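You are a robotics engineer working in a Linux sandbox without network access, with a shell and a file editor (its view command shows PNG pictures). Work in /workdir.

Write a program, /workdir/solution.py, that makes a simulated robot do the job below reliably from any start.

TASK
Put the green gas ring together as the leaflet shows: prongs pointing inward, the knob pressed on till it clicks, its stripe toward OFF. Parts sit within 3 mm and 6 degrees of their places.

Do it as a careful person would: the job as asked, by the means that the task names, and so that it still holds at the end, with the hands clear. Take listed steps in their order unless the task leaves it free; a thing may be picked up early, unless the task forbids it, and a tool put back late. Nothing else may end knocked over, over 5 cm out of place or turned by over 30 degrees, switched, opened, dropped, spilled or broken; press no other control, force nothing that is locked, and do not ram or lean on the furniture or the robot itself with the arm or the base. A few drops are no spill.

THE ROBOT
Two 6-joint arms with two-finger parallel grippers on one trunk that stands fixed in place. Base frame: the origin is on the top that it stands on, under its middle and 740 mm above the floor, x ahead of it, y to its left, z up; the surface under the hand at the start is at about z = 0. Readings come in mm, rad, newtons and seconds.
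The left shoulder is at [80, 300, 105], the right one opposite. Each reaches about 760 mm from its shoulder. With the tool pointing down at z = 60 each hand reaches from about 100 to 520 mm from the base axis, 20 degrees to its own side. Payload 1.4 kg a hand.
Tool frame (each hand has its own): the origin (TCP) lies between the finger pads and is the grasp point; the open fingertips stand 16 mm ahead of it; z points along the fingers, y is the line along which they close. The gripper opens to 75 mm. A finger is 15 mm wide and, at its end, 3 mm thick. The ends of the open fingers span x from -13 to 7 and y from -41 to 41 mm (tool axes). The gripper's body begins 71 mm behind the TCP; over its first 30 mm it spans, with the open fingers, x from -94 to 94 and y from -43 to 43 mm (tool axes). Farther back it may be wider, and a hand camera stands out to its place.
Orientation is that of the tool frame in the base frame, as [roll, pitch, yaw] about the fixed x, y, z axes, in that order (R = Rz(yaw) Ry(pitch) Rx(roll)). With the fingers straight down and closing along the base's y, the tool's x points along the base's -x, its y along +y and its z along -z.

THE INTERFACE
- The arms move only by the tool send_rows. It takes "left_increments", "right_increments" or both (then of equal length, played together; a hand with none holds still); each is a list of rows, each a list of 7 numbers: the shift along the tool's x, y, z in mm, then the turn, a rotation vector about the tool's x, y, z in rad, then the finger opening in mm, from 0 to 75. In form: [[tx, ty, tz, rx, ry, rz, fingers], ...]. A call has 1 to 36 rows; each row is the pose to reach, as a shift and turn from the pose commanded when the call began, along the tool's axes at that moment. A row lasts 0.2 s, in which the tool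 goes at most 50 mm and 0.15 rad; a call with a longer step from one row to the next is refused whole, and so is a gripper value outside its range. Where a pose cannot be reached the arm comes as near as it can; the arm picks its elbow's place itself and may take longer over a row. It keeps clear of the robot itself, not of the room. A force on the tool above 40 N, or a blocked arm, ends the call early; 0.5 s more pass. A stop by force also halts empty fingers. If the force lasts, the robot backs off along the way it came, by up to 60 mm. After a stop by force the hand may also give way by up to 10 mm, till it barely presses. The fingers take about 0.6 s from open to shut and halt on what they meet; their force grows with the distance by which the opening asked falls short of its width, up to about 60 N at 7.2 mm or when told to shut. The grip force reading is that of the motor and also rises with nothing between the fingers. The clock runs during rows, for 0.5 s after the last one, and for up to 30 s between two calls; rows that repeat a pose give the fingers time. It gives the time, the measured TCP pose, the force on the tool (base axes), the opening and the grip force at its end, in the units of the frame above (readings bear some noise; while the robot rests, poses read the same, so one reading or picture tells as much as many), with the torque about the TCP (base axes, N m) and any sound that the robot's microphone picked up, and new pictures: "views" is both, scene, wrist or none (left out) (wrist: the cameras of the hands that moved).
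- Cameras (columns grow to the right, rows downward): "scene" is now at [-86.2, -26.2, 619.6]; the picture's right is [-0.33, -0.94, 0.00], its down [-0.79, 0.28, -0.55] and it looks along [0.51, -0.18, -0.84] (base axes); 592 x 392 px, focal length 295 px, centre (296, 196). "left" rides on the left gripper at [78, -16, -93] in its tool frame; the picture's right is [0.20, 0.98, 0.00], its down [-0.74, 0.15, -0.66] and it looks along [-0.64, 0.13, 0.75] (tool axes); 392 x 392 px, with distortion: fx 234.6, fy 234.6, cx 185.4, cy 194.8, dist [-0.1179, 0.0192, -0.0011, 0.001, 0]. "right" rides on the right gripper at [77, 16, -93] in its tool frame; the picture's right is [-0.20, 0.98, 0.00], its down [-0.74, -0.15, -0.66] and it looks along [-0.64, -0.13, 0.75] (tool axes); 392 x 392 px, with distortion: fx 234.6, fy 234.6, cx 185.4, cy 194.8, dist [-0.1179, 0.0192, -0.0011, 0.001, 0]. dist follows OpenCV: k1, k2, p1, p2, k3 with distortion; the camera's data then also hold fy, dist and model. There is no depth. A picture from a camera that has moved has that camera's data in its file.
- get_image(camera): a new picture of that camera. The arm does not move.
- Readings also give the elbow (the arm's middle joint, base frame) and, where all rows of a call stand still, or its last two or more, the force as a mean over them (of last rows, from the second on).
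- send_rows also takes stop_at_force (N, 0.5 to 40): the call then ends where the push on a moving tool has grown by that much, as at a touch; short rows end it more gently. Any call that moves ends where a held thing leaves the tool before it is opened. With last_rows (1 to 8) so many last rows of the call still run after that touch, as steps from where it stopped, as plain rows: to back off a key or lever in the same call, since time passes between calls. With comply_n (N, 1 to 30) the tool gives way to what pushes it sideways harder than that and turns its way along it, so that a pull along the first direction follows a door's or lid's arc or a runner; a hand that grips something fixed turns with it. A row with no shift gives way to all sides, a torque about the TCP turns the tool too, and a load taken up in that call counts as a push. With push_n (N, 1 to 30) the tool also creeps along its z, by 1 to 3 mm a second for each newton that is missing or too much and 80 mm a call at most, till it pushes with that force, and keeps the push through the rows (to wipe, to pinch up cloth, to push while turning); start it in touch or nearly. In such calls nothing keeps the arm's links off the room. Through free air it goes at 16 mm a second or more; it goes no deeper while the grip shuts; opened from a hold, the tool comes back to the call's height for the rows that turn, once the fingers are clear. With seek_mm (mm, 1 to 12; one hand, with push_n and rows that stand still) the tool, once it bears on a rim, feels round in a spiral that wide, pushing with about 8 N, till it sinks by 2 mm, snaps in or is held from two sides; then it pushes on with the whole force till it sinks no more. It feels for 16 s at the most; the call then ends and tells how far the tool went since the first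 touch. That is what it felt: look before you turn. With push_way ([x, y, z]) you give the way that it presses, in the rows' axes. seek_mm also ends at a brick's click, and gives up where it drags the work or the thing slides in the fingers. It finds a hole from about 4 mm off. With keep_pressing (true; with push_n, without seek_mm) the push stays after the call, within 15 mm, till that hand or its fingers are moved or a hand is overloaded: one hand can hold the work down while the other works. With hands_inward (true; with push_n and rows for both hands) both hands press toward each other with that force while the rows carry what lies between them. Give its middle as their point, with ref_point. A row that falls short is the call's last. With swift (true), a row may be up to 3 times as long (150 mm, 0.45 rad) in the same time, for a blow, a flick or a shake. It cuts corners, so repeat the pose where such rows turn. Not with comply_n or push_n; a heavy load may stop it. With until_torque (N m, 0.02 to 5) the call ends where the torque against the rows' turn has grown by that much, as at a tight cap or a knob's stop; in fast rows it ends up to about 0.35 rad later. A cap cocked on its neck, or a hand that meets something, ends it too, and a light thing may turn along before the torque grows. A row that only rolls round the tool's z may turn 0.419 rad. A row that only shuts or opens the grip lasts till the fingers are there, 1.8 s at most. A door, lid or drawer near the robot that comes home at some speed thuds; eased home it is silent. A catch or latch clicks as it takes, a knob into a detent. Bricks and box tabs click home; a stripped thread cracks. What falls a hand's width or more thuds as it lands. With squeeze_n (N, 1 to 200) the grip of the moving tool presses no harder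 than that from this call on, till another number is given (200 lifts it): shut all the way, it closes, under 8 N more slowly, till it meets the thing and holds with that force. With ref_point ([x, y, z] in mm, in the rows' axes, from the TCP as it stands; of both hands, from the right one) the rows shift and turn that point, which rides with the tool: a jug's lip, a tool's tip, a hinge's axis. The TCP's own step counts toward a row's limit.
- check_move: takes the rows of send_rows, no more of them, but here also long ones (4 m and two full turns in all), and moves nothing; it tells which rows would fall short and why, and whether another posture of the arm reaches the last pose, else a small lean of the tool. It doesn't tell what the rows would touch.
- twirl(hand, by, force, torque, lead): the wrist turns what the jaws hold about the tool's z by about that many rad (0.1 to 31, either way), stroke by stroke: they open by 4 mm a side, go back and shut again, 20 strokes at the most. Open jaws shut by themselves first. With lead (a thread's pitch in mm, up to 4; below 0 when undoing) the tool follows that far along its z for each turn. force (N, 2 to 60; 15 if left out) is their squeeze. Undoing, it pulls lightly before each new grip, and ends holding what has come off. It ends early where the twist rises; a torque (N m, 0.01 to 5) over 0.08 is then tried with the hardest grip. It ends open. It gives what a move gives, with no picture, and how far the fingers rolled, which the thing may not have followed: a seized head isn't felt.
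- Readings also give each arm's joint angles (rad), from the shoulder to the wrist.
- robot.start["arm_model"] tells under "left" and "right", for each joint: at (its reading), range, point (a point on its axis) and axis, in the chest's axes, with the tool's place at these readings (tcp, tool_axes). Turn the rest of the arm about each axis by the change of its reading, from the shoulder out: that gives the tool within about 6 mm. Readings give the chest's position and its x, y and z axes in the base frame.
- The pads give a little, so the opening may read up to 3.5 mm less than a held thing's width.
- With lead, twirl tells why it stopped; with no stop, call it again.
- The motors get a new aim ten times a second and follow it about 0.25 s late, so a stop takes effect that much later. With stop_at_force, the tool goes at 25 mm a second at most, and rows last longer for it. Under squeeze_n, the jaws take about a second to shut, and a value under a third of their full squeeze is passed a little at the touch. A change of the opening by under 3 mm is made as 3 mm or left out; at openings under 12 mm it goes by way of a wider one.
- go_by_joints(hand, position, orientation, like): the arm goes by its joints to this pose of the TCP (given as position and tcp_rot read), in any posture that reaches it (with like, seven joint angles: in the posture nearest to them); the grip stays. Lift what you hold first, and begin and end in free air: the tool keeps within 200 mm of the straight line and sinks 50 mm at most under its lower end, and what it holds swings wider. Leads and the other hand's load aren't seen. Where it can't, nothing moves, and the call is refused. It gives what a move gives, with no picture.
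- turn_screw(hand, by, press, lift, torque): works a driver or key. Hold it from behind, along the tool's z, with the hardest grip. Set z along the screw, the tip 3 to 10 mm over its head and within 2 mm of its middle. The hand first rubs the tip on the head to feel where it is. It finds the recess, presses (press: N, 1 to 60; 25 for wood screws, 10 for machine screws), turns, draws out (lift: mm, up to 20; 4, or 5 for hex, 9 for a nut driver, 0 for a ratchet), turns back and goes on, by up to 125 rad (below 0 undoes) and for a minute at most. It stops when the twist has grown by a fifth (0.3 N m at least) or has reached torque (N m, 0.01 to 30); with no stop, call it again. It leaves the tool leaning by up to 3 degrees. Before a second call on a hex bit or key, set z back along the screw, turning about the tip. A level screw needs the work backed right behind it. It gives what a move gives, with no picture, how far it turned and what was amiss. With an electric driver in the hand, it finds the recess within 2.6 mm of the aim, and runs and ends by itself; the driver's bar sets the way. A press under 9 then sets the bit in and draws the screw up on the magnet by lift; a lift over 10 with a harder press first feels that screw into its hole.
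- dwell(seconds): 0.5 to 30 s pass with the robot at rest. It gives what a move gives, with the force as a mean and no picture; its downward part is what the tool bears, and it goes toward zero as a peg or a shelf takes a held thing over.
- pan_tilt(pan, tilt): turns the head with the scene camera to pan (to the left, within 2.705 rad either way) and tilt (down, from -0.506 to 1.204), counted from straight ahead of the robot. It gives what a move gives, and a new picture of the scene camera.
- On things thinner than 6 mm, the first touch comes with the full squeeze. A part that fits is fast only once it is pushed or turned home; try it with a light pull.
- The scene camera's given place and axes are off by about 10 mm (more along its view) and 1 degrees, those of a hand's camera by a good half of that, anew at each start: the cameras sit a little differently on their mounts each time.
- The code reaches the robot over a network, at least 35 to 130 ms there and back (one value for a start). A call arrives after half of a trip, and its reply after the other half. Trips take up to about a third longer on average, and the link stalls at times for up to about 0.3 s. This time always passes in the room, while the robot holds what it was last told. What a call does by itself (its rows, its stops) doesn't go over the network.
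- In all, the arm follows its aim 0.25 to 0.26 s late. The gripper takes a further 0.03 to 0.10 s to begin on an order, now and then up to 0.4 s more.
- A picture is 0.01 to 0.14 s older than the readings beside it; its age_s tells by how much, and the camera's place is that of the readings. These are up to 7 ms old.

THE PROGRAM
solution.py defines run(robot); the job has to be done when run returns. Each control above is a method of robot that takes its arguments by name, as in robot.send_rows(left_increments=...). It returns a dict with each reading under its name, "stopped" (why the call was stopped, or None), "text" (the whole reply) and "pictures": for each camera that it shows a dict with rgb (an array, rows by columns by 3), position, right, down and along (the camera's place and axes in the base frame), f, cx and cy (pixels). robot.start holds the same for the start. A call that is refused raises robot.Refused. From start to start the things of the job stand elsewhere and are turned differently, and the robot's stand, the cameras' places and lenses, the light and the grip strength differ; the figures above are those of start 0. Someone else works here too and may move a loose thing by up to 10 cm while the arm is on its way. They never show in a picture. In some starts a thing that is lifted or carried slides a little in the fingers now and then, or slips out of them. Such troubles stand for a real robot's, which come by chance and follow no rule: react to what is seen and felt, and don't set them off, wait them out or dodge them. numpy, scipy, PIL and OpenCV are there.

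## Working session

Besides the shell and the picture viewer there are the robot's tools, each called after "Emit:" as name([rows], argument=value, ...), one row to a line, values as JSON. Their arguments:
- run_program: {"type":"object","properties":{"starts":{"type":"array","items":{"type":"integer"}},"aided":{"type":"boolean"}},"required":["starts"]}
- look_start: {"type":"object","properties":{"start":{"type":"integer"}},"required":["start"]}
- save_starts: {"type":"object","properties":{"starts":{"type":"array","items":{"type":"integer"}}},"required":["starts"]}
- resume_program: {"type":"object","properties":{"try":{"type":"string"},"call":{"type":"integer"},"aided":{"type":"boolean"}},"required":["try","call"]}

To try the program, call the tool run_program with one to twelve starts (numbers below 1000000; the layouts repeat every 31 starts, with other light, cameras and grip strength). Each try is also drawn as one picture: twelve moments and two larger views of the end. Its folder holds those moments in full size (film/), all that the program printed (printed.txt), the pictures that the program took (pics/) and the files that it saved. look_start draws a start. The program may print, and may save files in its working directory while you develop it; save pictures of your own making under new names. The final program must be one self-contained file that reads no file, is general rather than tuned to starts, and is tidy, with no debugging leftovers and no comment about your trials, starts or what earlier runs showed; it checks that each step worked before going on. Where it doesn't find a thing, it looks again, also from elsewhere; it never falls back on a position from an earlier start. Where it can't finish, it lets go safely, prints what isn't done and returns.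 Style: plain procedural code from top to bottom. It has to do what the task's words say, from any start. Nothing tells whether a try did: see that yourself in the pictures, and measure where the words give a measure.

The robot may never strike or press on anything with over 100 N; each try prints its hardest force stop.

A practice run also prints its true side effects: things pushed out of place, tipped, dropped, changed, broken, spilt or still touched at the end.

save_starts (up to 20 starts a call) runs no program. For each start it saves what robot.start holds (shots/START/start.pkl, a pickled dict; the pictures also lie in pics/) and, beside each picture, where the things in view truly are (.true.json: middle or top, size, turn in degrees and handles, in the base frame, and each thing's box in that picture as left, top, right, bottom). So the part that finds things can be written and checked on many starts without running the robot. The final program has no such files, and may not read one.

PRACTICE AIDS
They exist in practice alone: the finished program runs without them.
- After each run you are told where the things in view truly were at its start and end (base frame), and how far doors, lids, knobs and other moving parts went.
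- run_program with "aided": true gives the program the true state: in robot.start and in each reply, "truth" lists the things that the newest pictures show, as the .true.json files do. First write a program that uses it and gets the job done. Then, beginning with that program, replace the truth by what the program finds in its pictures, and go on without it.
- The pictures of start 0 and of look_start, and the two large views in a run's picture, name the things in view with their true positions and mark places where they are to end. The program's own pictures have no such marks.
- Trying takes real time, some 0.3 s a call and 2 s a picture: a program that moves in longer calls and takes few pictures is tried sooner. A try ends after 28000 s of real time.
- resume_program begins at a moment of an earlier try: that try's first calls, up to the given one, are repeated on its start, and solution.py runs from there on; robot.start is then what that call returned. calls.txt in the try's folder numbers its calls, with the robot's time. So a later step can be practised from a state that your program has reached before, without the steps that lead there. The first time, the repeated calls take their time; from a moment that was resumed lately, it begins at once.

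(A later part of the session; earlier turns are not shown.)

```bash
cd /workdir; cat src/k_hand.py
```

```text
# ---------------------------------------------------------------------------
# Taking a part and putting it down, by what the hand's camera shows
# ---------------------------------------------------------------------------

SHIVER = np.array([0.6, 1.3, -1.3, 1.1, 1.1, 1.1]) * DEG
HOVER, KNOB_PUSH = 4.5, 30
WEDGED = pose(6 * UP, ry(12 * DEG))
ASIDE = [(0, 0), (0, 0), (2.2, 0), (-2.2, 0), (0, 2), (0, -2)]


def shiver(hand, poses, strengths):
    """Moves through poses with shivering joints, which undoes their friction; their sag is aimed off."""
    aims = []
    for i, (T, strength) in enumerate(zip(poses, strengths)):
        q = np.clip(joints_for(hand, T) + now["sag"][hand], LOWEST, HIGHEST)
        swing = SHIVER * np.minimum(1, np.minimum(q - LOWEST, HIGHEST - q) / np.abs(SHIVER))
        swing *= np.clip(fold_gap(hand, q, span(hand)) / 15, 0.4, 1)
        aims.append(forward(hand, q - (-1) ** i * strength * swing))
    move(hand, line(now["aim"][hand], aims[0])[:-1] + aims)


def settle(hand, T, mm=0.8, point=(0, 0, 0)):
    """Brings a point of the tool to its place at T with a dying shiver and learns the sag. False if it stays off."""
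    sag, strengths = now["sag"][hand], np.r_[0, np.linspace(0.9, 0.1, 14), 0, 0]
    for _ in range(4):
        shiver(hand, [T] * len(strengths), strengths)
        now["sag"][hand] = np.clip(now["sag"][hand] + 0.5 * (joints_for(hand, T) - joints(hand)), -1.2 * DEG, 1.2 * DEG)
        miss = apply(T, point) - apply(tool(hand), point)
        trace("     settle", miss, now["sag"][hand] / DEG * [1, 1, 1, DEG, DEG, DEG], leeway(joints_for(hand, T)))
        if norm(miss * [1, 1, 0.4]) < mm:
            return True
    if norm(miss) > 4.5:
        now["sag"][hand] = sag
    return norm(miss) < 4.5


def slide(hand, shift, mm=4.0):
    """Shifts the tool in a straight line from where it is aimed."""
    T = true_tool(hand, inverse(hand, now["aim"][hand]))
    aims = [aim_for(hand, U) for U in line(T, pose(shift) @ T, mm)]
    move(hand, aims + aims[-1:])


def rack_near(shot, T):
    """The rack's slots look alike: this is T, or a place one slot along that fits the picture clearly better."""
    def merit(y):
        guess = inv(camera_of(shot)) @ T @ pose([0, y, 0])
        fit = locate(shot, loaded("rack"), guess, spread(6, 6, 4, 1, 1, 2.5), tries=2)
        return (fit["merit"] if fit else 0) + 0.05 * (y == 0)

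    return T @ pose([0, max((0, SLOT_PITCH, -SLOT_PITCH), key=merit), 0])


def see_base(shot, base, afresh=False):
    """Where the stove or the rack is, as this picture shows it. If ill known, its own edges have to show clearly."""
    shot, slot = without_load(shot), "stove" if base == "stove" else "loose"
    if base == "rack":
        suppose(slot, where("rack"), on_table(6, 2.5))
    if base == "rack" or afresh:
        fit = sight_standing(shot, slot, loaded(base, weight=0.2), 0.4)
    else:
        fit = sight_standing(shot, slot, loaded(base), 0.23)
    if fit is None:
        raise Lost(base)
    note(base, place_of(slot))
    return camera_of(shot) @ fit["pose"]


def see_thing(shot, name, mm):
    """Where a part is, as this picture shows it, if it is within about mm of where it was."""
    site = things[name]
    if site["on"]:
        return see_base(shot, site["on"]) @ site["pose"]
    tilt, turn = (0.4, 1.5) if name in PRONGS else (0.001, 0.1 if kind_of(name)["round"] else 2 * mm)
    suppose("loose", site["pose"], spread(mm, mm, 3, tilt, tilt, turn))
    fit = sight_standing(shot, "loose", shape_of(name), 0.25 if name in PRONGS else 0.3 + 0.025 * mm)
    if fit is None:
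        raise Lost(name)
    note(name, pose([*place_of("loose")[:2, 3], site["pose"][2, 3]], place_of("loose")[:3, :3]))
    if name == "knob" and turned_round(shot, fit["pose"]):
        raise Lost(name)
    return camera_of(shot) @ fit["pose"]


def turned_round(shot, T):
    """Whether the knob at T (camera frame) shows its stripe at the wrong end of the fin."""
    points = np.array([[[(s * x, y, 26.9) for y in np.linspace(-2.5, 2.5, 7)] for x in range(5, 13)] for s in (1, -1)])
    grey = sample(brightness(shot, shape_of("knob"), 0.6), project(shot, apply(T, points)).reshape(16, 7, 2))
    stripe, plain = np.median(grey.max(1).reshape(2, 8), axis=1)
    return stripe < plain and unit(inv(T)[:3, 3] - 26.9 * UP)[2] > 0.35


def holding(hand):
    return reading(hand, "gripper_width") > 0.45 * now["held"][hand]["grip"]["width"]


def edge_on(held):
    return held["grip"]["width"] == PRONG_THICKNESS


def see_held(hand, site, pressed=False):
    """Updates where the part sits in the hand, and gives the pose of the site under it, from a new picture."""
    held, shot, blockers = now["held"][hand], snap(hand), []
    if not holding(hand):
        raise Setback(f"the {held['name']} has left the fingers")
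    base = see_base(shot, site["on"]) if site["on"] else np.eye(4)
    behind = inv(camera_of(shot)) @ base
    if not edge_on(held):
        if site["on"]:
            own = apply(inv(mount(hand)) @ held["pose"], held["shape"]["triangles"])
            shot["free"] = shot["free"] & ~lined(shot, loaded(site["on"]), behind, [own])
            blockers = [apply(behind, loaded(site["on"])["triangles"])]
        follow_part(shot, held, blockers, pressed)
    elif site["on"]:
        follow_prong(shot, held, behind @ site["pose"])
    return base @ site["pose"]


def follow_part(shot, held, blockers, pressed):
    """Fits the held part where it was in the fingers and farther off; it has slid if that fits the picture better.

    For a prong that must be much better, since a plate looks nearly the same face on when it tilts.
    """
    hand = shot["hand"]
    doubt = held["doubt"] + (in_fingers(held, 0.5, 0.7) if pressed else in_fingers(held, 0.15, 0.15))
    wide = doubt + in_fingers(held, 0.8, 3.5) + spread(0, 0, 5, 0, 0, 0)
    guess, margin = inv(mount(hand)) @ held["pose"], 0.15 if held["name"] in PRONGS else 0.03
    fit, slid = (locate(shot, held["shape"], guess, covariance, blockers) for covariance in (doubt, wide))
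    trace("   held", held["name"], *[f["share"] if f else None for f in (fit, slid)])
    if slid and slid["merit"] > max(0.45, fit["share"] + margin if fit else 0):
        trace("SLID", held["name"], twist_to(inv(mount(hand)) @ held["pose"], slid["pose"]))
        fit, doubt = slid, wide
    if fit and fit["merit"] > 0.35:
        held["pose"] = mount(hand) @ fit["pose"]
        held["doubt"] = np.linalg.inv(np.linalg.inv(doubt) + 0.5 * fit["information"])


def in_fingers(held, mm, degrees):
    """The covariance of a held part's pose, which the pads leave free mainly within their plane."""
    A = adjoint(inv(held["pose"]))
    across, twist = min(mm, 0.6), min(degrees, 2.5 if held["name"] == "dish" else 1.0)
    return A @ spread(mm, across, mm, twist, degrees, twist) @ A.T


def approach(name, site, choices):
    """Goes to look at a part from above the first of these legs' grips that the robot finds in reach; or gives None."""
    for leg in choices[:8]:
        hand, grip = leg["hand"], leg["grip"]
        park(other(hand))
        set_fingers(hand, grip["opening"])
        hold, leave = (in_room(s) @ pose(R=rz(turn)) @ grip["pose"]
                       for s, turn in ((things[name], leg["turn"]), (site, leg["last_turn"])))
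        near = pose(rise_at(name, things[name], grip)) @ hold
        inward = pose(4 * unit((foot(hand) - hold[:3, 3]) * [1, 1, 0]) - 2 * UP)
        if not can_stand(hand, pose(rise_at(name, site, grip)) @ leave, leave):
            now["failures"].append((hand, joints_for(hand, leave)))
        elif not travel_over(hand, 35, near, inward @ hold):
            now["failures"].append((hand, joints_for(hand, hold)))
        else:
            return leg
    if len(now["failures"]) > 40:
        raise Setback(f"no way to take the {name}")
    return None


def take(name, leg, site):
    hand, grip = leg["hand"], pose(R=rz(leg["turn"])) @ leg["grip"]["pose"]
    T, rise = where(name), rise_at(name, things[name], leg["grip"])
    now["stance"] = hand, joints_for(hand, T @ grip)
    for _ in range(4):
        settle(hand, pose(rise) @ T @ grip, 0.8)
        T = see_thing(snap(hand), name, 3)
        miss = twist_to(pose(rise) @ T @ grip, tool(hand))
        if norm(miss[:2]) < 1.2 and norm(miss[3:]) < 1.2 * DEG:
            break
    for _ in range(3):
        shift = (T @ grip)[:3, 3] - tool(hand)[:3, 3]
        if abs(shift[2]) > 0.6:
            slide(hand, shift * [0, 0, 1])
    for _ in range(3):
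        T = see_thing(snap(hand), name, 1.5)
        off = twist_to(tool(hand), T @ grip)
        trace("grip", name, off)
        if norm(off[:3]) < 2.4 or norm(off[:3]) > 10:
            break
        settle(hand, T @ grip, 1.2)
    if norm(off[:3]) > 3.5:
        raise Setback(f"the fingers do not come round the {name}")
    set_fingers(hand, 0)
    width = reading(hand, "gripper_width")
    if width < 1.4 or abs(width - leg["grip"]["width"]) > 3.8:
        raise Lost(name)
    inside = nudge(np.eye(4), off * [1, 0, 1, 0, 1, name == "knob" and leg["grip"]["width"] > 20]) @ inv(grip)
    source = dict(pose=things[name]["seat"], on=things[name]["on"])
    held = now["held"][hand] = dict(name=name, shape=shape_of(name), grip=leg["grip"], pose=inside, target=site,
                                    sites=[site, source] if source["on"] else [site], snaps=now["snaps"],
                                    slid=0.0, sure=True, felt=False, looks=0, unseen=0)
    held.update(doubt=in_fingers(held, 1.2, 1.5), loosened=0.0 if source["on"] else 8.0)
    if edge_on(held):
        begin_prong(held)
    forget(name)
    slide(hand, rise + 3 * UP)
    see_held(hand, source)


def slid_by(held):
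    return (inv(held["pose"]) - held["grip"]["pose"])[2, 3]


def hangs_loose(held):
    """Whether a prong has slid far or no longer shows where it should, so that it may have swung right round."""
    return edge_on(held) and (slid_by(held) > 15 or held["unseen"] > 2)


def carry(hand, site):
    """Brings the held part over a site and gives its place there, turned as suits the arm."""
    held = now["held"][hand]
    name, grip = held["name"], dict(held["grip"], pose=inv(held["pose"]))
    held["felt"] = False
    park(other(hand))
    for _, turn in stances(hand, name, site, [grip], 0)[0][:8]:
        seat = site["pose"] @ pose(R=rz(turn))
        hold = in_room(dict(site, pose=seat)) @ grip["pose"]
        near = pose(rise_at(name, site, grip)) @ hold
        now["stance"] = hand, joints_for(hand, hold)
        if travel_over(hand, 25, near, hold):
            return dict(site, pose=seat)
    raise Setback(f"no way to carry the {name}")


def see_miss(hand, site, pressed=False):
    """The site's pose and how far the held part is from it, as a new picture shows them."""
    seat = see_held(hand, site, pressed)
    return seat, twist_to(seat, tool(hand) @ now["held"][hand]["pose"])


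def hover(hand, seat, point, mm):
    """Settles the held part at a point in the seat's frame."""
    inside = now["held"][hand]["pose"]
    return settle(hand, seat @ pose(point) @ inv(inside), mm, inside[:3, 3])


def creep(hand, seat, start, end):
    """Shivers the held part between two points in the seat's frame; gives its twist from the seat by the readings."""
    inside = now["held"][hand]["pose"]
    points = [start] * 3 + list(np.linspace(start, end, int(np.clip(abs(end[2] - start[2]) / 0.9, 2, 24)))) + [end] * 3
    shiver(hand, [seat @ pose(point) @ inv(inside) for point in points], [0.6] * (len(points) - 3) + [0.4, 0.2, 0])
    return twist_to(seat, tool(hand) @ inside)


def feel_length(hand, seat, height):
    """Lowers the prong's foot from that height onto the seat's rim, which tells for sure how far it has slid."""
    held = now["held"][hand]
    hover(hand, seat, [-7, 3.5, height], 2)
    press(hand, 2)
    slid = twist_to(seat, tool(hand) @ held["gripped"])[2] - KINDS["prong"]["entry"]
    trace("FELT", slid, held["slid"])
    slide(hand, (8 if slid > -6 else 24) * UP)
    if slid > -6:
        held.update(pose=held["gripped"] @ pose(-slid * UP), felt=True, looks=0)
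        held["loosened"] += max(slid, 0)
        begin_prong(held)
    return slid > -6


def line_up(hand, site):
    """Holds the part just over its place. Gives the place's pose, and whether the part has got there."""
    held = now["held"][hand]
    low = kind_of(held["name"])["entry"] + HOVER
    for look in range(8):
        seat, miss = see_miss(hand, site)
        trace("align", held["name"], miss)
        if held["slid"] > 5:
            if not feel_length(hand, seat, low + 5):
                break
        elif (abs(miss[2] - low) < 4 and norm(miss[:2]) < 1.2 + 0.3 * look
              and norm(miss[3:] * [1, 1, 0.5]) < (0.7 + 0.2 * look) * DEG):
            return seat, True
        elif miss[2] > low + 22 or norm(miss[:2]) > 5 or (look < 2 and miss[2] > low + 5 and not held["sure"]):
            hover(hand, seat, (low + 12) * UP, 3)
        elif not hover(hand, seat, low * UP, 1.2):
            break
    return seat, False


def press(hand, force, then=(), **options):
    """Lowers the tool till it pushes straight down with that force, and keeps the push through any further poses."""
    T = tool(hand)
    way = twist_to(aim_for(hand, T), aim_for(hand, pose(-UP) @ T))[:3]
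    call("send_rows", **rows_to(hand, [now["aim"][hand]] * (3 if options or then else 14) + list(then)), push_n=force,
         push_way=list(map(float, way)), **options)
    trace("press", now["reading"]["text"].split("\n"), reading(hand, "contact_force"))
    take_aim(hand)


def drag(name):
    """Drags a fallen prong into the open with the shut fingertips pressed on it. False if there is no way to."""
    before = where(name)
    for hand, hold, shift in drags(name)[:12]:
        park(other(hand))
        calibrate(hand)
        set_fingers(hand, 0)
        near = pose(35 * UP) @ hold
        if travel_over(hand, 35, near, hold, pose(shift) @ hold):
            now["stance"] = hand, joints_for(hand, hold)
            settle(hand, near, 2)
            settle(hand, pose(8 * UP) @ see_thing(snap(hand), name, 5) @ inv(before) @ hold, 2)
            trace("DRAG", name, hand, hold[:3, 3], hold[2, :3], shift)
            press(hand, 2)
            press(hand, 4, [aim_for(hand, T) for T in line(tool(hand), pose(shift) @ tool(hand), 4)])
            note(name, pose(shift) @ where(name))
            return True
    return False


def let_go(hand, site):
    held = now["held"].pop(hand)
    grip = held["grip"]
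    set_fingers(hand, min(grip["opening"], grip["width"] + (14 if grip["width"] < 60 else 7)))
    note(held["name"], site["pose"], site["on"])
    if grip["width"] == LEG_WIDTH:
        slide(hand, -18 * tool(hand)[:3, 2])
    slide(hand, (grip["clear"] + 2 - 0.7 * max(slid_by(held), 0)) * UP)


def goes_home(hand, site, seat):
    """Shivers the part into its seat; the knob is pressed. False if it stays on the rim or the knob does not click."""
    held = now["held"][hand]
    entry = kind_of(held["name"])["entry"]
    miss, deep = (entry + HOVER) * UP, 0.45 * entry + 0.5
    for depth in (entry - 8, -3):
        miss = creep(hand, seat, miss[:3], [*miss[:2], depth])
        trace("sink", held["name"], miss)
        if miss[2] > entry - 2:
            break
    if held["name"] == "knob" and miss[2] < 6.5:
        for options in ({"seek_mm": 3}, {}):
            press(hand, KNOB_PUSH, **options)
            if now["snaps"] > held["snaps"]:
                trace("after", "knob", np.zeros(6))
                return True
    if held["name"] == "head" and miss[2] > deep:
        press(hand, 5, seek_mm=5)
    if not edge_on(held):
        _, miss = see_miss(hand, site, True)
    trace("after", held["name"], miss)
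    return held["name"] != "knob" and miss[2] < deep and norm(miss[:2]) < 6.5 and norm(miss[3:5]) < 7 * DEG


def put(hand, site):
    """Sets the held part down. On the stove or rack it is aimed a little aside after misses."""
    site, held = carry(hand, site), now["held"][hand]
    if not site["on"]:
        see_held(hand, site)
        settle(hand, pose(8 * UP) @ site["pose"] @ inv(held["pose"]), 3)
        press(hand, 2)
        return let_go(hand, site)
    for attempt, aside in enumerate(ASIDE):
        seat, there = line_up(hand, site)
        if there and goes_home(hand, site, seat @ pose([*aside, 0])):
            return let_go(hand, site)
        stuck = twist_to(seat, tool(hand) @ held["pose"])[:3]
        free = creep(hand, seat, stuck, stuck + (kind_of(held["name"])["entry"] + HOVER) * UP)
        held.update(loosened=held["loosened"] + 1.5, evidence=None)
        if attempt and hangs_loose(held):
            break
        if edge_on(held) and attempt in (0, 1, 3):
            feel_length(hand, seat, free[2])
    raise Setback(f"the {held['name']} does not go into its place")


def see_placed(shot, name, site):
    """The fit of a part at a site on the stove or rack, with how far it is from there; None if that is out of sight."""
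    base = inv(camera_of(shot)) @ see_base(shot, site["on"])
    blockers = [apply(base, loaded(site["on"], name)["triangles"])]
    shape, seat = shape_of(name), base @ site["pose"]
    fit = locate(shot, shape, seat, spread(2, 2, 3, 3, 3, 0.1 if kind_of(name)["round"] else 4), blockers)
    if fit is None or fit["amount"] < 25:
        return None
    if name in PRONGS and (wedged := locate(shot, shape, seat @ WEDGED, spread(2, 1.5, 3, 2, 4, 2), blockers)):
        fit = wedged if wedged["share"] > fit["share"] + 0.08 else fit
    fit["miss"] = twist_to(seat, fit["pose"])
    trace("placed", name, fit["share"], int(fit["amount"]), fit["miss"])
    return fit


def check_placed(name, shot):
    """Makes sure that a part sits as it should, looking from elsewhere as long as there is doubt."""
    site, fits = things[name], []
    for look in range(3):
        shot = shot if shot and not look else look_at_site(name, site)
        if shot and (fit := see_placed(shot, name, site)):
            if fit["share"] > 0.33 and np.abs(fit["miss"][:3]).max() < 3 and norm(fit["miss"][3:5]) < 5 * DEG:
                return
            fits.append(fit)
    if len(fits) < 2:
        return
    best = max(fits, key=lambda fit: fit["share"])
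    if best["share"] < 0.33:
        raise Lost(name)
    note(name, site["pose"], site["on"], best["miss"] * [1, 1, 1, 0, name in PRONGS, 0])
    if site["on"] == "stove":
        now["amiss"].add(name)
    raise Setback(f"the {name} does not sit right")
```

```bash
cd /workdir; cat src/m_run.py; cat src/g_room.py; cat dev/q70.py; cat dev/t5.py; cat dev/hook.py
```

```text
# ---------------------------------------------------------------------------
# The job
# ---------------------------------------------------------------------------

MOST_SETBACKS, MOST_SECONDS = 14, 2700


def begin(robot):
    now.clear()
    now.update({
        "robot": robot,
        "reading": robot.start,
        "aim": {},                                      # the pose that each hand was last sent to
        "opening": {hand: 75.0 for hand in SIDE},       # and the opening
        "sag": {hand: np.zeros(6) for hand in SIDE},    # how far the joints stay behind their aim
        "calibrated": set(),
        "held": {},
        "lost": {"stove", "leaflet", "rack", *LOOKS},   # things that have to be found
        "searched": set(),
        "last place": {},
        "amiss": set(),                                 # parts on the stove that do not sit right
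        "stance": None,                                 # the hand and posture of the step under way
        "failures": [],                                 # those of steps that have failed
        "caution": 1.0,                                 # scales the margins that a grip must keep
        "looks": 0, "surveys": 0, "snaps": 0, "setbacks": 0})
    begin_belief()
    begin_room()
    things.clear()
    things.update({name: dict(pose=slot, on="rack", seat=slot) for name, slot in zip(PRONGS, SLOTS)})
    for hand in SIDE:
        take_aim(hand)
        with suppress(Setback):
            rest(hand, folded_posture(joints(hand)[0]))


def fetch(name, site, choices):
    """Picks up a part, if it is still where it was; else only learns where it is."""
    for hand in {leg["hand"] for leg in choices[:1]} - now["calibrated"]:
        park(other(hand))
        return calibrate(hand)
    leg, before = approach(name, site, choices), where(name)
    if leg is None:
        return
    shot = snap(leg["hand"])
    if things[name]["on"] == "rack":
        note("rack", rack_near(without_load(shot), where("rack")))
    see_thing(shot, name, 5)
    if norm((where(name) - before)[:3, 3]) < 15:
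        trace("LEG", name, leg["hand"], leg["cost"], round(-np.arcsin(leg['grip']['pose'][2,0])/DEG), leg['grip']['width'] + (leg['grip']['clear'] == 46), site['on'], site['pose'][:2,3].round())
        take(name, leg, site)


def fetch_next(name):
    """Parts that are astray come first. A prong that the fingers cannot get round is dragged clear, or else waits."""
    astray = [name for name in PRONGS if not things[name]["on"]] + sorted(now["amiss"])
    name = astray[0] if astray else name
    plan = plan_part(name) if astray or name not in PRONGS else None
    if not plan and name in PRONGS:
        if not things[name]["on"] and drag(name):
            raise Lost(name)
        plan = plan_prong()
    if not plan:
        now["caution"] /= 2
        raise Setback(f"the {name} is out of reach") if things[name]["on"] else Lost(name)
    fetch(*plan)


def spare_sites(hand):
    """Bare places where the held part can be left, easy ones first."""
    held = now["held"][hand]
    name, grip = held["name"], dict(held["grip"], pose=inv(held["pose"]))
    for count in (4, 24):
        rated = [(found[0][0], site) for site in bare_sites(name, tool(hand)[:3, 3], count)
                 for found in stances(hand, name, site, [grip], 0) if found]
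        if len(rated) > 2:
            break
    return [site for _, site in sorted(rated, key=lambda r: r[0])]


def deliver(hand):
    """Puts the held part at its site or, where that has failed, back or on the bare table, to be taken anew."""
    held = now["held"][hand]
    held["sites"] = held["sites"] or spare_sites(hand)
    if not held["sites"]:
        raise Hopeless(f"there is no room for the {held['name']}")
    name, site = held["name"], held["sites"][0]
    put(hand, site)
    now["stance"] = None
    if site is held["target"]:
        now["failures"].clear()
    if site["on"] and name != "knob":
        check_placed(name, None if name in PRONGS else snap(hand))
    elif name in PRONGS:
        lose(name)


def final_check():
    """Looks once more at the parts that lie loose on top."""
    for socket in SOCKETS[:2]:
        across = (where("stove") @ socket)[:3, 1]
        shot = look_at(apply(where("stove"), [0, 0, 90]), 220, across)
        for name in ["cap"] + [name for name in PRONGS if abs(where(name)[:3, 1] @ across) > 0.7]:
            check_placed(name, shot)
    trace("knob", shot and see_placed(shot, "knob", things["knob"]) and "")


def step():
    """Does the next thing that is needed. True when the job is done."""
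    unsought = [name for name in ("rack", *LOOKS) if name in now["lost"] - now["searched"]]
    fallen = [name for name in PRONGS if name in now["lost"]]
    name = next((name for name in ORDER if not seated(name)), None)
    if "stove" in now["lost"]:
        find_stove()
    elif "leaflet" in now["lost"]:
        measure_leaflet()
    elif unsought:
        now["searched"].add(unsought[0])
        find(unsought[0])
    elif now["held"]:
        deliver(*now["held"])
    elif name is None:
        final_check()
        return True
    elif name in PRONGS and "rack" in now["lost"]:
        find("rack")
    elif fallen:
        find_prong(fallen[0])
    elif name in now["lost"]:
        find(name)
    else:
        fetch_next(name)
    return False


def lose(name):
    now["lost"].add(name)
    now["searched"].discard(name)
    if name in ORDER and name in things:
        now["last place"][name] = where(name)[:3, 3] * [1, 1, 0]
        if things[name]["on"] or name in PRONGS:
            obstacles[name, "perhaps"] = obstacles[name]
        forget(name)


def recover(setback):
    """Notes what is lost and gets the hands up and clear."""
    if now["stance"]:
        now["failures"].append(now["stance"])
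        now["stance"] = None
    if isinstance(setback, Lost):
        lose(setback.name)
    else:
        for held in now["held"].values():
            held["sites"] = [] if hangs_loose(held) else held["sites"][1:]
    for hand in SIDE:
        if hand in now["held"] and not holding(hand):
            held = now["held"].pop(hand)
            now["last place"][held["name"]] = (tool(hand) @ held["pose"])[:3, 3] * [1, 1, 0]
            lose(held["name"])
        if hand not in now["held"] and now["opening"][hand] == 0:
            set_fingers(hand, min(reading(hand, "gripper_width") + 14, 75))
        if tool(hand)[2, 3] < 150:
            lift(hand)


def work():
    """Goes step by step till the job is done, and tries again after a setback."""
    while now["setbacks"] < MOST_SETBACKS and now["reading"]["time_s"] < MOST_SECONDS:
        try:
            if step():
                return
        except Setback as setback:
            trace("SETBACK", setback)
            now["setbacks"] += 1
            with suppress(Setback):
                recover(setback)
    raise Hopeless("too much went wrong")


def set_aside(hand):
    """Leaves the held part on a bare place of the table or, failing that, on what is under it."""
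    for site in spare_sites(hand)[:4]:
        with suppress(Setback):
            if hand in now["held"] and holding(hand):
                put(hand, site)
    with suppress(Setback):
        if hand in now["held"]:
            press(hand, 2)
            press(hand, 2)
            set_fingers(hand, now["held"].pop(hand)["grip"]["opening"])


def run(robot):
    begin(robot)
    try:
        work()
    except Hopeless as reason:
        print(f"Giving up: {reason}.")
    for hand in SIDE:
        if hand in now["held"]:
            set_aside(hand)
        with suppress(Setback):
            if not park(hand):
                lift(hand)
    todo = [name for name in ORDER if not seated(name)]
    print("Not done: " + ", ".join(todo) if todo else "The gas ring is put together.")
# ---------------------------------------------------------------------------
# What the arms must keep clear of: boxes by name
# ---------------------------------------------------------------------------

MAST = pose([38, 0, 0], ry(-0.38))

obstacles, room = {}, {}


def box(T, low, high):
    return inv(T @ pose(np.add(low, high) / 2)), np.subtract(high, low) / 2


BODY = [box(flat(*foot(hand)[:2]), [-x, -y, 0], [x, y, z])
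        for x, y, z in ((14, 80, 54), (17, 17, 135)) for hand in SIDE]
BODY += [box(np.eye(4), [-20, -20, 0], [20, 20, 63]), box(MAST, [0, -4, 0], [0, 4, 700])]


def bounds(shape):
    corners = shape["triangles"].reshape(-1, 3)
    return corners.min(0), corners.max(0)


def begin_room():
    obstacles.clear()
    room.clear()
    room["kit"] = []
    obstacles["table"] = box(np.eye(4), [-2000, -2000, -100], [2000, 2000, 0])
    obstacles["mast"] = box(MAST, [-100, -45, 60], [15, 45, 700])
    obstacles["mast's foot"] = box(np.eye(4), [-120, -50, 0], [20, 50, 110])
    for hand in SIDE:
        obstacles[hand] = box(flat(*foot(hand)[:2]), [-36, -40, 0], [36, 40, 140])


def leaning_box(T, right, left):
    """A leaflet and its stand, from the pose of its lower edge."""
    return box(T @ pose(R=ry(LEAFLET_LEAN)), [0, right, -50], [130, left, 297])


def fence(frame, back, right, left):
    """Puts up the wall, and keeps the arms high beside the kit, where other things and their leaflets stand."""
    obstacles["wall"] = box(frame, [back + 150, -3000, 0], [back + 900, 3000, 1500])
    for side, edge in (("right side", right), ("left side", left)):
        s = np.sign(edge)
        for layer, start, height in (("low", 45, 55), ("tall", 150, 140)):
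            middle = frame @ pose([0, edge + s * (start + 500), 0])
            obstacles[side, layer] = box(middle, [-900, -500, 0], [900, 500, height])
        sheet = leaning_box(frame @ pose([50, s * (max(abs(edge) + 30, 430) + 230), 0]), -230, 230)
        obstacles.pop((side, "leaflet"), None)
        if gaps(np.array([foot(hand) for hand in SIDE]), 150, [sheet])[0] > 0:
            obstacles[side, "leaflet"] = sheet


@cache
def gripper_balls(hand, opening=None):
    """The gripper's body, the camera on its stalk and any fingers but for their tips, as rows of x, y, z and radius."""
    balls = [(x, y, z, 2) for x in np.linspace(-92, 10, 5) for y in np.linspace(-43, 43, 5) for z in (-73, -101)]
    balls += [(85, -18 * SIDE[hand], -103, 22), (45, -12 * SIDE[hand], -130, 20), (-CRANK, 0, -125, 45)]
    for z, front, back, outer, _ in FINGER[:3] if opening is not None else []:
        for s in (-1, 1):
            balls += [(front, s * (opening / 2 + outer), z, 0), ((front + back) / 2, s * (opening + outer) / 2, z, 2),
                      (back, s * (opening / 2 + 3), z, 2)]
    return np.array(balls)


def tip_balls(opening):
    return np.array([(0, s * (opening / 2 + 1), 12, 5) for s in (-1, 1)])


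def shape_balls(shape, T):
    points = apply(T, shape["edges"][::max(1, len(shape["edges"]) // 60), :3])
    return np.c_[points, np.zeros(len(points))]


def gaps(points, radii, boxes):
    """How far the nearest of these balls is from each box."""
    frames, halves = np.array([b[0] for b in boxes]), np.array([b[1] for b in boxes])
    outside = np.abs(points @ frames[:, :3, :3].transpose(0, 2, 1) + frames[:, None, :3, 3]) - halves[:, None]
    return (norm(np.maximum(outside, 0)) + np.minimum(outside.max(2), 0) - radii).min(1)


def arm_gaps(hand, q, balls, boxes):
    """The gaps of the forearm, the wrist and of balls that ride with the tool, at these readings."""
    (_, elbow, wrist, roller), T = links(hand, q + belief["mean"][OFFSETS[hand]])
    points = np.vstack([apply(T, balls[:, :3]), np.linspace(elbow, wrist, 5), roller])
    return gaps(points + [*belief["mean"][SHIFT[hand]], 0], np.r_[balls[:, 3], [45] * 6], boxes)


def fold_gap(hand, q, opening):
    """How far the gripper and forearm are from where the robot would stop them for its own upper arm and body."""
    (shoulder, elbow, wrist, _), T = links(hand, q)
    balls = np.array([(82, -19 * SIDE[hand], -119, 39), (-43, 0, -156, 54), (-26, 0, -80, 66)]
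                     + [(x, s * (opening / 2 + y), z, r) for s in (-1, 1)
                        for x, y, z, r in ((1, 16, -60, 36), (-43, -10, -63, 62), (-1, 1, -6, 35))])
    points, along = apply(T, balls[:, :3]), unit(elbow - shoulder)
    nearest = shoulder + np.clip((points - shoulder) @ along, 0, UPPER_ARM)[:, None] * along
    return min((norm(points - nearest) - balls[:, 3]).min() - 22, gaps(points, balls[:, 3], BODY).min(),
               gaps(np.linspace(elbow, wrist, 9), 75, BODY[-1:])[0])


exec(open('v0.py').read())
state('032_start206',-1)
for n in ['ring','cap',*PRONGS,'knob']:forget(n)
for n,s in zip(PRONGS,SLOTS):note(n,s,'rack')
print(where('stove')[:2,3],belief['mean'][36:],belief['mean'][:6]/DEG,belief['mean'][12:18]/DEG)
off=where('stove')[:2,3]-[284,165]
G=KINDS['ring']['grips']
for dx,dy in ((0,0),(6,0),(0,6),(-6,0),(0,-6),(8,8)):
  note('ring',flat(-9+off[0]+dx,212+off[1]+dy))
  for c in (1,0.5,0):
    out=[]
    for hand in SIDE:
        S=stances(hand,'ring',things['ring'],G,c);L=sorted((f[0]+g['cost'],g['width'],g['opening'],round(-np.arcsin(g['pose'][2,0])/DEG)) for g,F in zip(G,S) for f in F)
        out.append((hand,len(L),[(round(float(l[0]),1),*l[1:]) for l in L[:2]]))
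    print(dx,dy,c,out)
_run=run
_survey=survey
def survey():
    S=_survey()
    for s in S[:6]:s['n']=len(SHOTS);SHOTS.append(dict(shot=dict(s),fits=[],t=now['reading']['time_s']))
    return S
_find=find
def find(name):
    trace('FIND',name);_find(name);trace('FOUND',name,where(name)[:2,3].round(),round(yaw_of(where(name))/DEG))
_find_stove=find_stove
def find_stove():
    trace('FIND stove');_find_stove();trace('FOUND stove',' '.join('%s %.0f,%.0f'%(n[:2],*where(n)[:2,3]) for n in things if not things[n]['on']))
def run(robot):
    global T0
    T0=time.time()
    try:_run(Spy(robot))
    except Abort:print('aborted',round(time.time()-T0))
    finally:
        trace('real',round(time.time()-T0),'cpu',round(time.process_time()))
        LOG.append(copy.deepcopy(dict(why='end',things=things,obstacles=obstacles,belief=belief,room=room,now={k:v for k,v in now.items() if k!='robot'})));dump()
import pickle,time,copy
np.set_printoptions(precision=2, suppress=True, linewidth=200)
SHAPES={};LOG=[];SHOTS=[];TXT=open('trace.txt','w')
def trace(*a):
    def f(x):
        if isinstance(x,np.ndarray) and x.shape==(6,):return str(x/[1,1,1,DEG,DEG,DEG])
        if isinstance(x,list) and x and isinstance(x[0],str):return ' | '.join(l for l in x if not l.startswith(('left_','right_','chest','head pan','time_s','truth')) and 'picture' not in l)[:400]
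        if isinstance(x,(float,np.floating)):return '%.2f'%x
        return str(x)
    if a[0]=='SETBACK':LOG.append(copy.deepcopy(dict(why=str(a[1]),things=things,obstacles=obstacles,belief=belief,room=room,now={k:v for k,v in now.items() if k!='robot'})))
    print('%.0f #%d'%(now['reading']['time_s'],len(SHOTS)-1),*map(f,a),file=TXT,flush=True)
_snap=snap
def snap(hand):
    s=_snap(hand);s['n']=len(SHOTS);h=now['held'].get(hand)
    SHOTS.append(dict(shot={k:v for k,v in s.items()},fits=[],truth=TRUTH[0],tool=tool(hand),held=h and dict(name=h['name'],pose=h['pose']),t=now['reading']['time_s']))
    if h and TRUTH[0]:
        c=apply(tool(hand)@h['pose'],sum(bounds(h['shape']))/2)
        ts=[t for t in TRUTH[0] if h['name'].split()[0] in t['name'].replace('gas ring','')]
        if ts:
            t=min(ts,key=lambda t:norm(c-t['centre']));trace('   true',apply(inv(tool(hand)),t['centre']).round(1),(t['centre']-c).round(1),t.get('tilt'),t.get('yaw'),reading(hand,'gripper_width'))
    return s
TRUTH=[None];T0=time.time();CAP=2300;MAXSET=7
class Abort(Exception):pass
class Spy:
    def __init__(s,r):s.r=r;s.Refused=r.Refused;s.start=r.start;TRUTH[0]=r.start.get('truth')
    def __getattr__(s,k):
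        def f(**kw):
            if time.time()-T0>CAP or now.get('setbacks',0)>=MAXSET:raise Abort()
            x=getattr(s.r,k)(**kw)
            if x.get('truth'):TRUTH[0]=x['truth']
            if 'reading' in now and any(w in x['text'] for w in ('sound','heard','click','thud')):trace('SOUND',k,x['text'].split('\n'),[q for q in x if not q.startswith(('left','right'))])
            return x
        return f
_locate=locate
def locate(shot,shape,guess,cov,blockers=(),*a,**k):
    if a:k["tries"]=a[0]
    f=_locate(shot,shape,guess,cov,blockers,**k)
    if 'camera' in shot and 'tries' in k:return f
    if 'n' in shot:SHOTS[shot['n']]['fits'].append(dict(shape=SHAPES.setdefault((len(shape['edges']),float(shape['edges'][:,:3].sum())),shape),free=np.packbits(shot['free']),guess=guess,cov=cov,blockers=[b.astype(np.float32) for b in blockers],fit=f,C=camera_of(shot) if 'hand' in shot else None))
    trace('   fit',len(shape['edges']),*(('None',) if f is None else (f['share'],f['merit'],int(f['amount']),twist_to(guess,f['pose']))))
    return f
def dump(): pickle.dump(dict(log=LOG,shots=SHOTS),open('log.pkl','wb'))
_take_aim=take_aim
def take_aim(hand):
    r=now['reading']
    if r.get('stopped') or 'out of reach' in r['text']:trace('STOP',r.get('stopped'),r['text'].split('\n'))
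    _take_aim(hand)
_in_reach=in_reach
def in_reach(hand,aims):
    ok=_in_reach(hand,aims)
    if not ok:trace('  no reach',hand,inverse(hand,aims[-1]).round(2).tolist(),len(aims))
    return ok
```

```bash
cd /workdir/dev; cat v0.py; cat build.py; cat final.py; time python3 q70.py
```

```text
import pickle,time,glob
for f in sorted(glob.glob('/workdir/src/*.py')): exec(compile(open(f).read(),f,'exec'))
from data import load,save,grid,ortho
def trace(*a):pass
np.set_printoptions(precision=2, suppress=True, linewidth=200)
def draw(shot,items,sc=3,box=None):
    im=cv2.resize(shot['rgb'],None,fx=sc,fy=sc,interpolation=cv2.INTER_CUBIC)
    for it in items:
        shape,T=it[:2]
        if len(it)>3 and it[3] is not None:shot=dict(shot,free=np.unpackbits(it[3])[:shot['free'].size].reshape(shot['free'].shape)>0)
        e=visible_edges(shot,shape,T,it[2] if len(it)>2 else ())
        if not len(e['points']):continue
        uv=project(shot,apply(T,e['points']))
        for (u,v),s in zip(uv,e['sign']):
            cv2.circle(im,(int(round((u+.5)*sc-.5)),int(round((v+.5)*sc-.5))),1 if sc>2 else 0,(255,0,0) if s else (0,255,0),-1)
    if box is not None: im=im[max(0,int(box[1]*sc)):int(box[3]*sc),max(0,int(box[0]*sc)):int(box[2]*sc)]
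    return np.ascontiguousarray(im)
def ba(build,P,free,obs,reaches=(3,3,2,2,1.5,1.5),pw=0.05,verbose=True):
    """obs: dicts with shot,T,guess,prior,blockers(optional),group(optional: shared object pose given C cam pose)"""
    P={k:v+(np.random.rand()*.01 if k in free else 0) for k,v in P.items()}
    for reach in reaches:
        M=build(P);dM=[]
        for k in free:
            for e in (1e-4,-1e-4):
                M2=build({**P,k:P[k]+e})
                if M2['edges'].shape==M['edges'].shape:break
            dM.append((M2['edges'][:,:3]-M['edges'][:,:3])/e)
        dM=np.stack(dM,-1);n=len(free)
        Z=[]
        for o in obs:
            e=visible_edges(o['shot'],M,o['T'],o.get('blockers',()))
            if len(e['index'])<10:continue
            off,clear,J=match_edges(o['shot'],M,e,o['T'],reach)
            Jp=(J[:,:3,None]*dM[e['index']]).sum(1)
            Z.append([o,off,clear*e['weight'],J,Jp,np.zeros(6),e['weight'].sum()])
        dp=np.zeros(n)
        for it in range(4):
            H=np.eye(n)*pw;g=np.zeros(n);tmp=[];sh=[]
            for z in Z:
                o,off,c,J,Jp,st,am=z
                miss=off-J@st-Jp@dp;w=c/(1+(miss/(.4*reach))**2)**2
                A=np.linalg.inv((J.T*w)@J+o['prior']);B=(J.T*w)@Jp;b=(J.T*w)@off+o['prior']@twist_to(o['T'],o['guess'])
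                H+=(Jp.T*w)@Jp-B.T@A@B;g+=(Jp.T*w)@off-B.T@A@b;tmp.append((A,B,b))
                o['share']=(c*np.exp(-.5*(miss/.7)**2)).sum()/am;sh.append(o['share'])
                o['info']=(J.T*w)@J
            dp=np.linalg.solve(H,g)
            for z,(A,B,b) in zip(Z,tmp):z[5]=A@(b-B@dp)
        for z in Z:z[0]['T']=nudge(z[0]['T'],z[5])
        for k,d in zip(free,dp):P[k]+=d
        if verbose:print(reach,'share %.3f'%np.mean(sh),'max step %.2f'%abs(dp).max())
    sd=np.sqrt(np.diag(np.linalg.inv(H)))
    print(', '.join(f'{k}={P[k]:.2f}({s:.2f})' for k,s in zip(free,sd)))
    return P
def scatter(x,y,c=None,title='',W=520,H=400):
    x,y=np.asarray(x,float),np.asarray(y,float);im=np.full((H,W,3),255,np.uint8)
    c=np.zeros(len(x)) if c is None else np.asarray(c,float)
    col=cv2.applyColorMap((255*(c-c.min())/(np.ptp(c)+1e-9)).astype(np.uint8)[:,None],cv2.COLORMAP_JET)[:,0,::-1]
    X=lambda v:int(50+(W-60)*(v-x.min())/(np.ptp(x)+1e-9));Y=lambda v:int(H-25-(H-50)*(v-y.min())/(np.ptp(y)+1e-9))
    for k in np.linspace(0,1,6):
        u,v=x.min()+k*np.ptp(x),y.min()+k*np.ptp(y)
        cv2.line(im,(X(u),25),(X(u),H-25),(225,)*3);cv2.line(im,(50,Y(v)),(W-10,Y(v)),(225,)*3)
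        cv2.putText(im,'%.3g'%u,(X(u)-25,H-8),0,.4,(0,0,0));cv2.putText(im,'%.3g'%v,(2,Y(v)),0,.4,(0,0,0))
    for a,b,k in zip(x,y,col):cv2.circle(im,(X(a),Y(b)),2,tuple(map(int,k)),-1)
    cv2.putText(im,title+' c %.3g..%.3g'%(c.min(),c.max()),(50,15),0,.5,(0,0,0));return im

def state(run,k=0):
    S=pickle.load(open(f'/workdir/runs/{run}/log.pkl','rb'))['log'][k]
    for n in ('things','obstacles','belief','now','room'):globals()[n].clear();globals()[n].update(S[n])
    if len(belief['mean'])==36:
        P=np.eye(40)*1e-6;P[:36,:36]=belief['covariance'];belief.update(mean=np.r_[belief['mean'],0,0,0,0],covariance=P)
    print(S['why'])
import sys,glob
s=''.join(open(f).read() for f in sorted(glob.glob('/workdir/src/*.py')))
for f in sys.argv[1:]: s+='\n\n'+open('/workdir/dev/'+f).read()
s=s.rstrip('\n')+'\n'
compile(s,'solution.py','exec');open('/workdir/solution.py','w').write(s);print(len(s.splitlines()),'lines')
import glob,re
s=''.join(open(f).read() for f in sorted(glob.glob('/workdir/src/*.py')))
s=''.join(l for l in s.splitlines(True) if not l.lstrip().startswith('trace('))
assert 'trace' not in s
s=s.rstrip('\n')+'\n'
compile(s,'solution.py','exec');open('/workdir/solution.py','w').write(s);print(len(s.splitlines()),'lines')
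end
[289.03 159.06] [-10.68  -4.47   9.37   0.05] [ 2.28  0.39 -1.38 -3.21  3.75 -1.28] [-1.72  0.56  0.39  4.95  0.96  0.35]
0 0 1 [('left', 17, [(8.1, 8.3, 24, -15), (8.4, 8.3, 24, -15)]), ('right', 24, [(4.7, 54, 74, 23), (4.7, 54, 64, 23)])]
0 0 0.5 [('left', 43, [(7.9, 8.3, 24, -15), (8.0, 54, 74, -39)]), ('right', 38, [(4.0, 54, 74, 23), (4.0, 54, 74, 23)])]
0 0 0 [('left', 68, [(5.7, 54, 74, -39), (6.7, 54, 64, -39)]), ('right', 58, [(3.5, 54, 74, 23), (3.6, 54, 74, 23)])]
6 0 1 [('left', 11, [(8.9, 8.3, 24, -15), (8.9, 8.3, 24, -15)]), ('right', 20, [(5.7, 54, 64, 23), (6.5, 54, 74, 23)])]
6 0 0.5 [('left', 14, [(8.4, 8.3, 24, -15), (8.5, 8.3, 24, -15)]), ('right', 39, [(4.8, 54, 74, 23), (4.9, 54, 64, 23)])]
6 0 0 [('left', 33, [(7.6, 54, 74, -39), (8.1, 8.3, 24, -15)]), ('right', 62, [(4.0, 54, 74, 23), (4.3, 54, 74, 23)])]
0 6 1 [('left', 12, [(8.1, 8.3, 24, -15), (8.3, 8.3, 24, -15)]), ('right', 20, [(5.3, 54, 74, 23), (5.7, 54, 64, 23)])]
0 6 0.5 [('left', 29, [(7.9, 8.3, 24, -15), (8.0, 8.3, 24, -15)]), ('right', 32, [(4.5, 54, 74, 23), (5.1, 54, 64, 23)])]
0 6 0 [('left', 43, [(7.7, 8.3, 24, -15), (7.8, 8.3, 24, -15)]), ('right', 54, [(4.0, 54, 74, 23), (4.6, 54, 74, 29)])]
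-6 0 1 [('left', 45, [(7.8, 8.3, 24, -15), (7.9, 8.3, 24, 0)]), ('right', 37, [(4.2, 54, 74, 23), (4.2, 54, 74, 29)])]
-6 0 0.5 [('left', 64, [(5.8, 54, 74, -39), (6.8, 54, 64, -39)]), ('right', 44, [(3.5, 54, 74, 23), (3.6, 54, 74, 29)])]
-6 0 0 [('left', 79, [(4.8, 54, 74, -39), (5.2, 54, 74, -34)]), ('right', 54, [(3.2, 54, 74, 23), (3.3, 54, 74, 29)])]
0 -6 1 [('left', 33, [(7.8, 54, 74, -39), (8.2, 8.3, 24, -15)]), ('right', 32, [(3.8, 54, 74, 23), (4.3, 54, 74, 23)])]
0 -6 0.5 [('left', 61, [(5.6, 54, 74, -39), (6.4, 54, 74, -39)]), ('right', 50, [(3.3, 54, 74, 23), (3.7, 54, 74, 23)])]
0 -6 0 [('left', 74, [(4.6, 54, 74, -27), (4.8, 54, 74, -39)]), ('right', 68, [(3.0, 54, 74, 23), (3.3, 54, 74, 23)])]
8 8 1 [('left', 6, [(9.3, 8.3, 24, -15), (9.4, 8.3, 24, -15)]), ('right', 6, [(8.0, 54, 64, 34), (11.6, 54, 64, 29)])]
8 8 0.5 [('left', 10, [(8.6, 8.3, 24, -15), (8.7, 8.3, 24, -15)]), ('right', 18, [(6.4, 54, 64, 34), (7.0, 54, 74, 34)])]
8 8 0 [('left', 13, [(8.2, 8.3, 24, -15), (8.3, 8.3, 24, -15)]), ('right', 40, [(5.4, 54, 74, 34), (5.5, 54, 74, 29)])]
real	0m17.583s
user	0m17.529s
sys	0m0.167s
```

```bash
cd /workdir; cat src/b_arm.py; grep -n "def calibrate" -A32 src/l_find.py; sed -n 195,235p runs/036_start330/calls.txt | tr '\n' ';'
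```

```text
# ---------------------------------------------------------------------------
# The arms
# ---------------------------------------------------------------------------

SIDE = {"left": 1, "right": -1}
UPPER_ARM, FOREARM, ELBOW_BEND, WRIST, HAND, CRANK = 264.0, 252.24, 0.2402, 74.0, 166.2, 44.0
LOWEST = np.array([-2.583, -1.535, 0.33, -1.535, 0.035, -2.059])
HIGHEST = np.array([3.019, 2.059, 3.054, 1.535, 3.106, 2.059])
DOWN = np.diag([-1.0, 1.0, -1.0])


def other(hand):
    return "left" if hand == "right" else "right"


def foot(hand):
    return np.array([60.0, 300.0 * SIDE[hand], 105.0])


def links(hand, q):
    """The shoulder, elbow, wrist and roll joint, and the tool's pose."""
    s = SIDE[hand]
    A = rz(-s * q[0])
    shoulder = foot(hand) + 20 * A[:, 0]
    elbow = shoulder + UPPER_ARM * A @ ry(q[1]) @ UP
    wrist = elbow + FOREARM * A @ ry(q[1] + q[2] - ELBOW_BEND) @ UP
    R = A @ ry(q[1] + q[2] + q[3])
    roller = wrist + WRIST * R[:, 2]
    R = R @ rx(s * (np.pi / 2 - q[4])) @ rz(-s * q[5])
    return np.array([shoulder, elbow, wrist, roller]), pose(roller + R @ [CRANK, 0, HAND], R)


def forward(hand, q):
    return links(hand, q)[1]


def inverse(hand, T):
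    """Joint angles for a tool pose; beyond the arm's length the elbow's angle falls below its range."""
    s = SIDE[hand]
    W = apply(T, [-CRANK, 0, -HAND]) - foot(hand)
    bearing = np.arctan2(W[1], W[0])
    M = rz(-bearing) @ T[:3, :3]
    pitch = np.arctan2(M[0, 2], M[2, 2]) % (2 * np.pi)
    r, z = norm(W[:2]) - 20 - WRIST * np.sin(pitch), W[2] - WRIST * np.cos(pitch)
    c = (r * r + z * z - UPPER_ARM ** 2 - FOREARM ** 2) / (2 * UPPER_ARM * FOREARM)
    bend = np.arccos(np.clip(c, -1, 1))
    shoulder = np.arctan2(r, z) - np.arctan2(FOREARM * np.sin(bend), UPPER_ARM + FOREARM * np.cos(bend))
    return np.array([-s * bearing, shoulder, bend + ELBOW_BEND, pitch - shoulder - bend - ELBOW_BEND,
                     np.pi / 2 + s * np.arcsin(np.clip(M[1, 2], -1, 1)), -s * np.arctan2(M[1, 0], M[1, 1])])


def leeway(q):
    """How far the joints are from their limits, and the arm from its full length."""
    return min((q - LOWEST).min(), (HIGHEST - q).min(), 1.7 * (1 - np.cos((q[2] - ELBOW_BEND) / 2)))


71:def calibrate(hand):
72-    """Learns the camera's mount from the fingers, and the joints' offsets from unlike views of the stove."""
73-    if hand in now["calibrated"]:
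74-        return
75-    forget_arm(hand)
76-    for opening in (20, 75):
77-        set_fingers(hand, opening)
78-        sight_fingers(snap(hand))
79-    seen = []
80-    for q in viewpoints(hand, apply(where("stove"), [-20, 0, 60]), 210, now["looks"]):
81-        if len(seen) < 3 and all(abs(q[5] - p[5]) > 0.6 for p in seen) and travel(hand, q):
82-            see_base(snap(hand), "stove", afresh=True)
83-            seen.append(q)
84-    now["calibrated"].add(hand)
85-
86-
87-def settled_fit(shot, shape, T, covariance):
88-    """The fit of a shape near T (base frame), with its pose put back flat on the table."""
89-    fit = locate(shot, shape, inv(shot["camera"]) @ T, covariance, tries=3)
90-    if fit:
91-        U = shot["camera"] @ fit["pose"]
92-        eye, middle = shot["camera"][:3, 3], U[:3, 3]
93-        fit["place"] = flat(*(eye + (middle - eye) * eye[2] / (eye[2] - middle[2]))[:2], yaw_of(U))
94-    return fit
95-
96-
97-def stove_in(shot, thorough):
98-    """The stove's fit in a picture, or None. It is sought near what looks green, or all over the table."""
99-    centre, radius = np.array([300.0, 0.0]), 700
100-    if not thorough:
101-        places = grid_round(centre, radius, 6) + 30 * UP
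102-        X = apply(inv(shot["camera"]), places)
103-        u, v = project(shot, X[in_picture(shot, X)]).round().astype(int).T
195 337.5 s check_move;196 337.6 s check_move;197 337.7 s check_move;198 337.8 s check_move;199 339.1 s send_rows;200 339.2 s check_move;201 339.3 s check_move;202 339.4 s check_move;203 339.5 s check_move;204 339.6 s check_move;205 339.6 s check_move;206 339.7 s check_move;207 341.1 s send_rows;208 341.2 s check_move;209 341.7 s check_move;210 341.7 s check_move;211 341.8 s check_move;212 341.9 s check_move;213 342.0 s check_move;214 342.0 s check_move;215 343.4 s send_rows;216 343.5 s check_move;217 345.3 s check_move;218 345.4 s check_move;219 345.5 s check_move;220 345.5 s check_move;221 345.6 s check_move;222 345.7 s check_move;223 359.8 s send_rows;224 360.1 s check_move;225 360.5 s check_move;226 360.5 s check_move;227 360.9 s check_move;228 361.0 s check_move;229 361.1 s check_move;230 361.1 s check_move;231 362.5 s send_rows;232 362.6 s check_move;233 362.9 s check_move;234 362.9 s check_move;235 363.1 s check_move;
```

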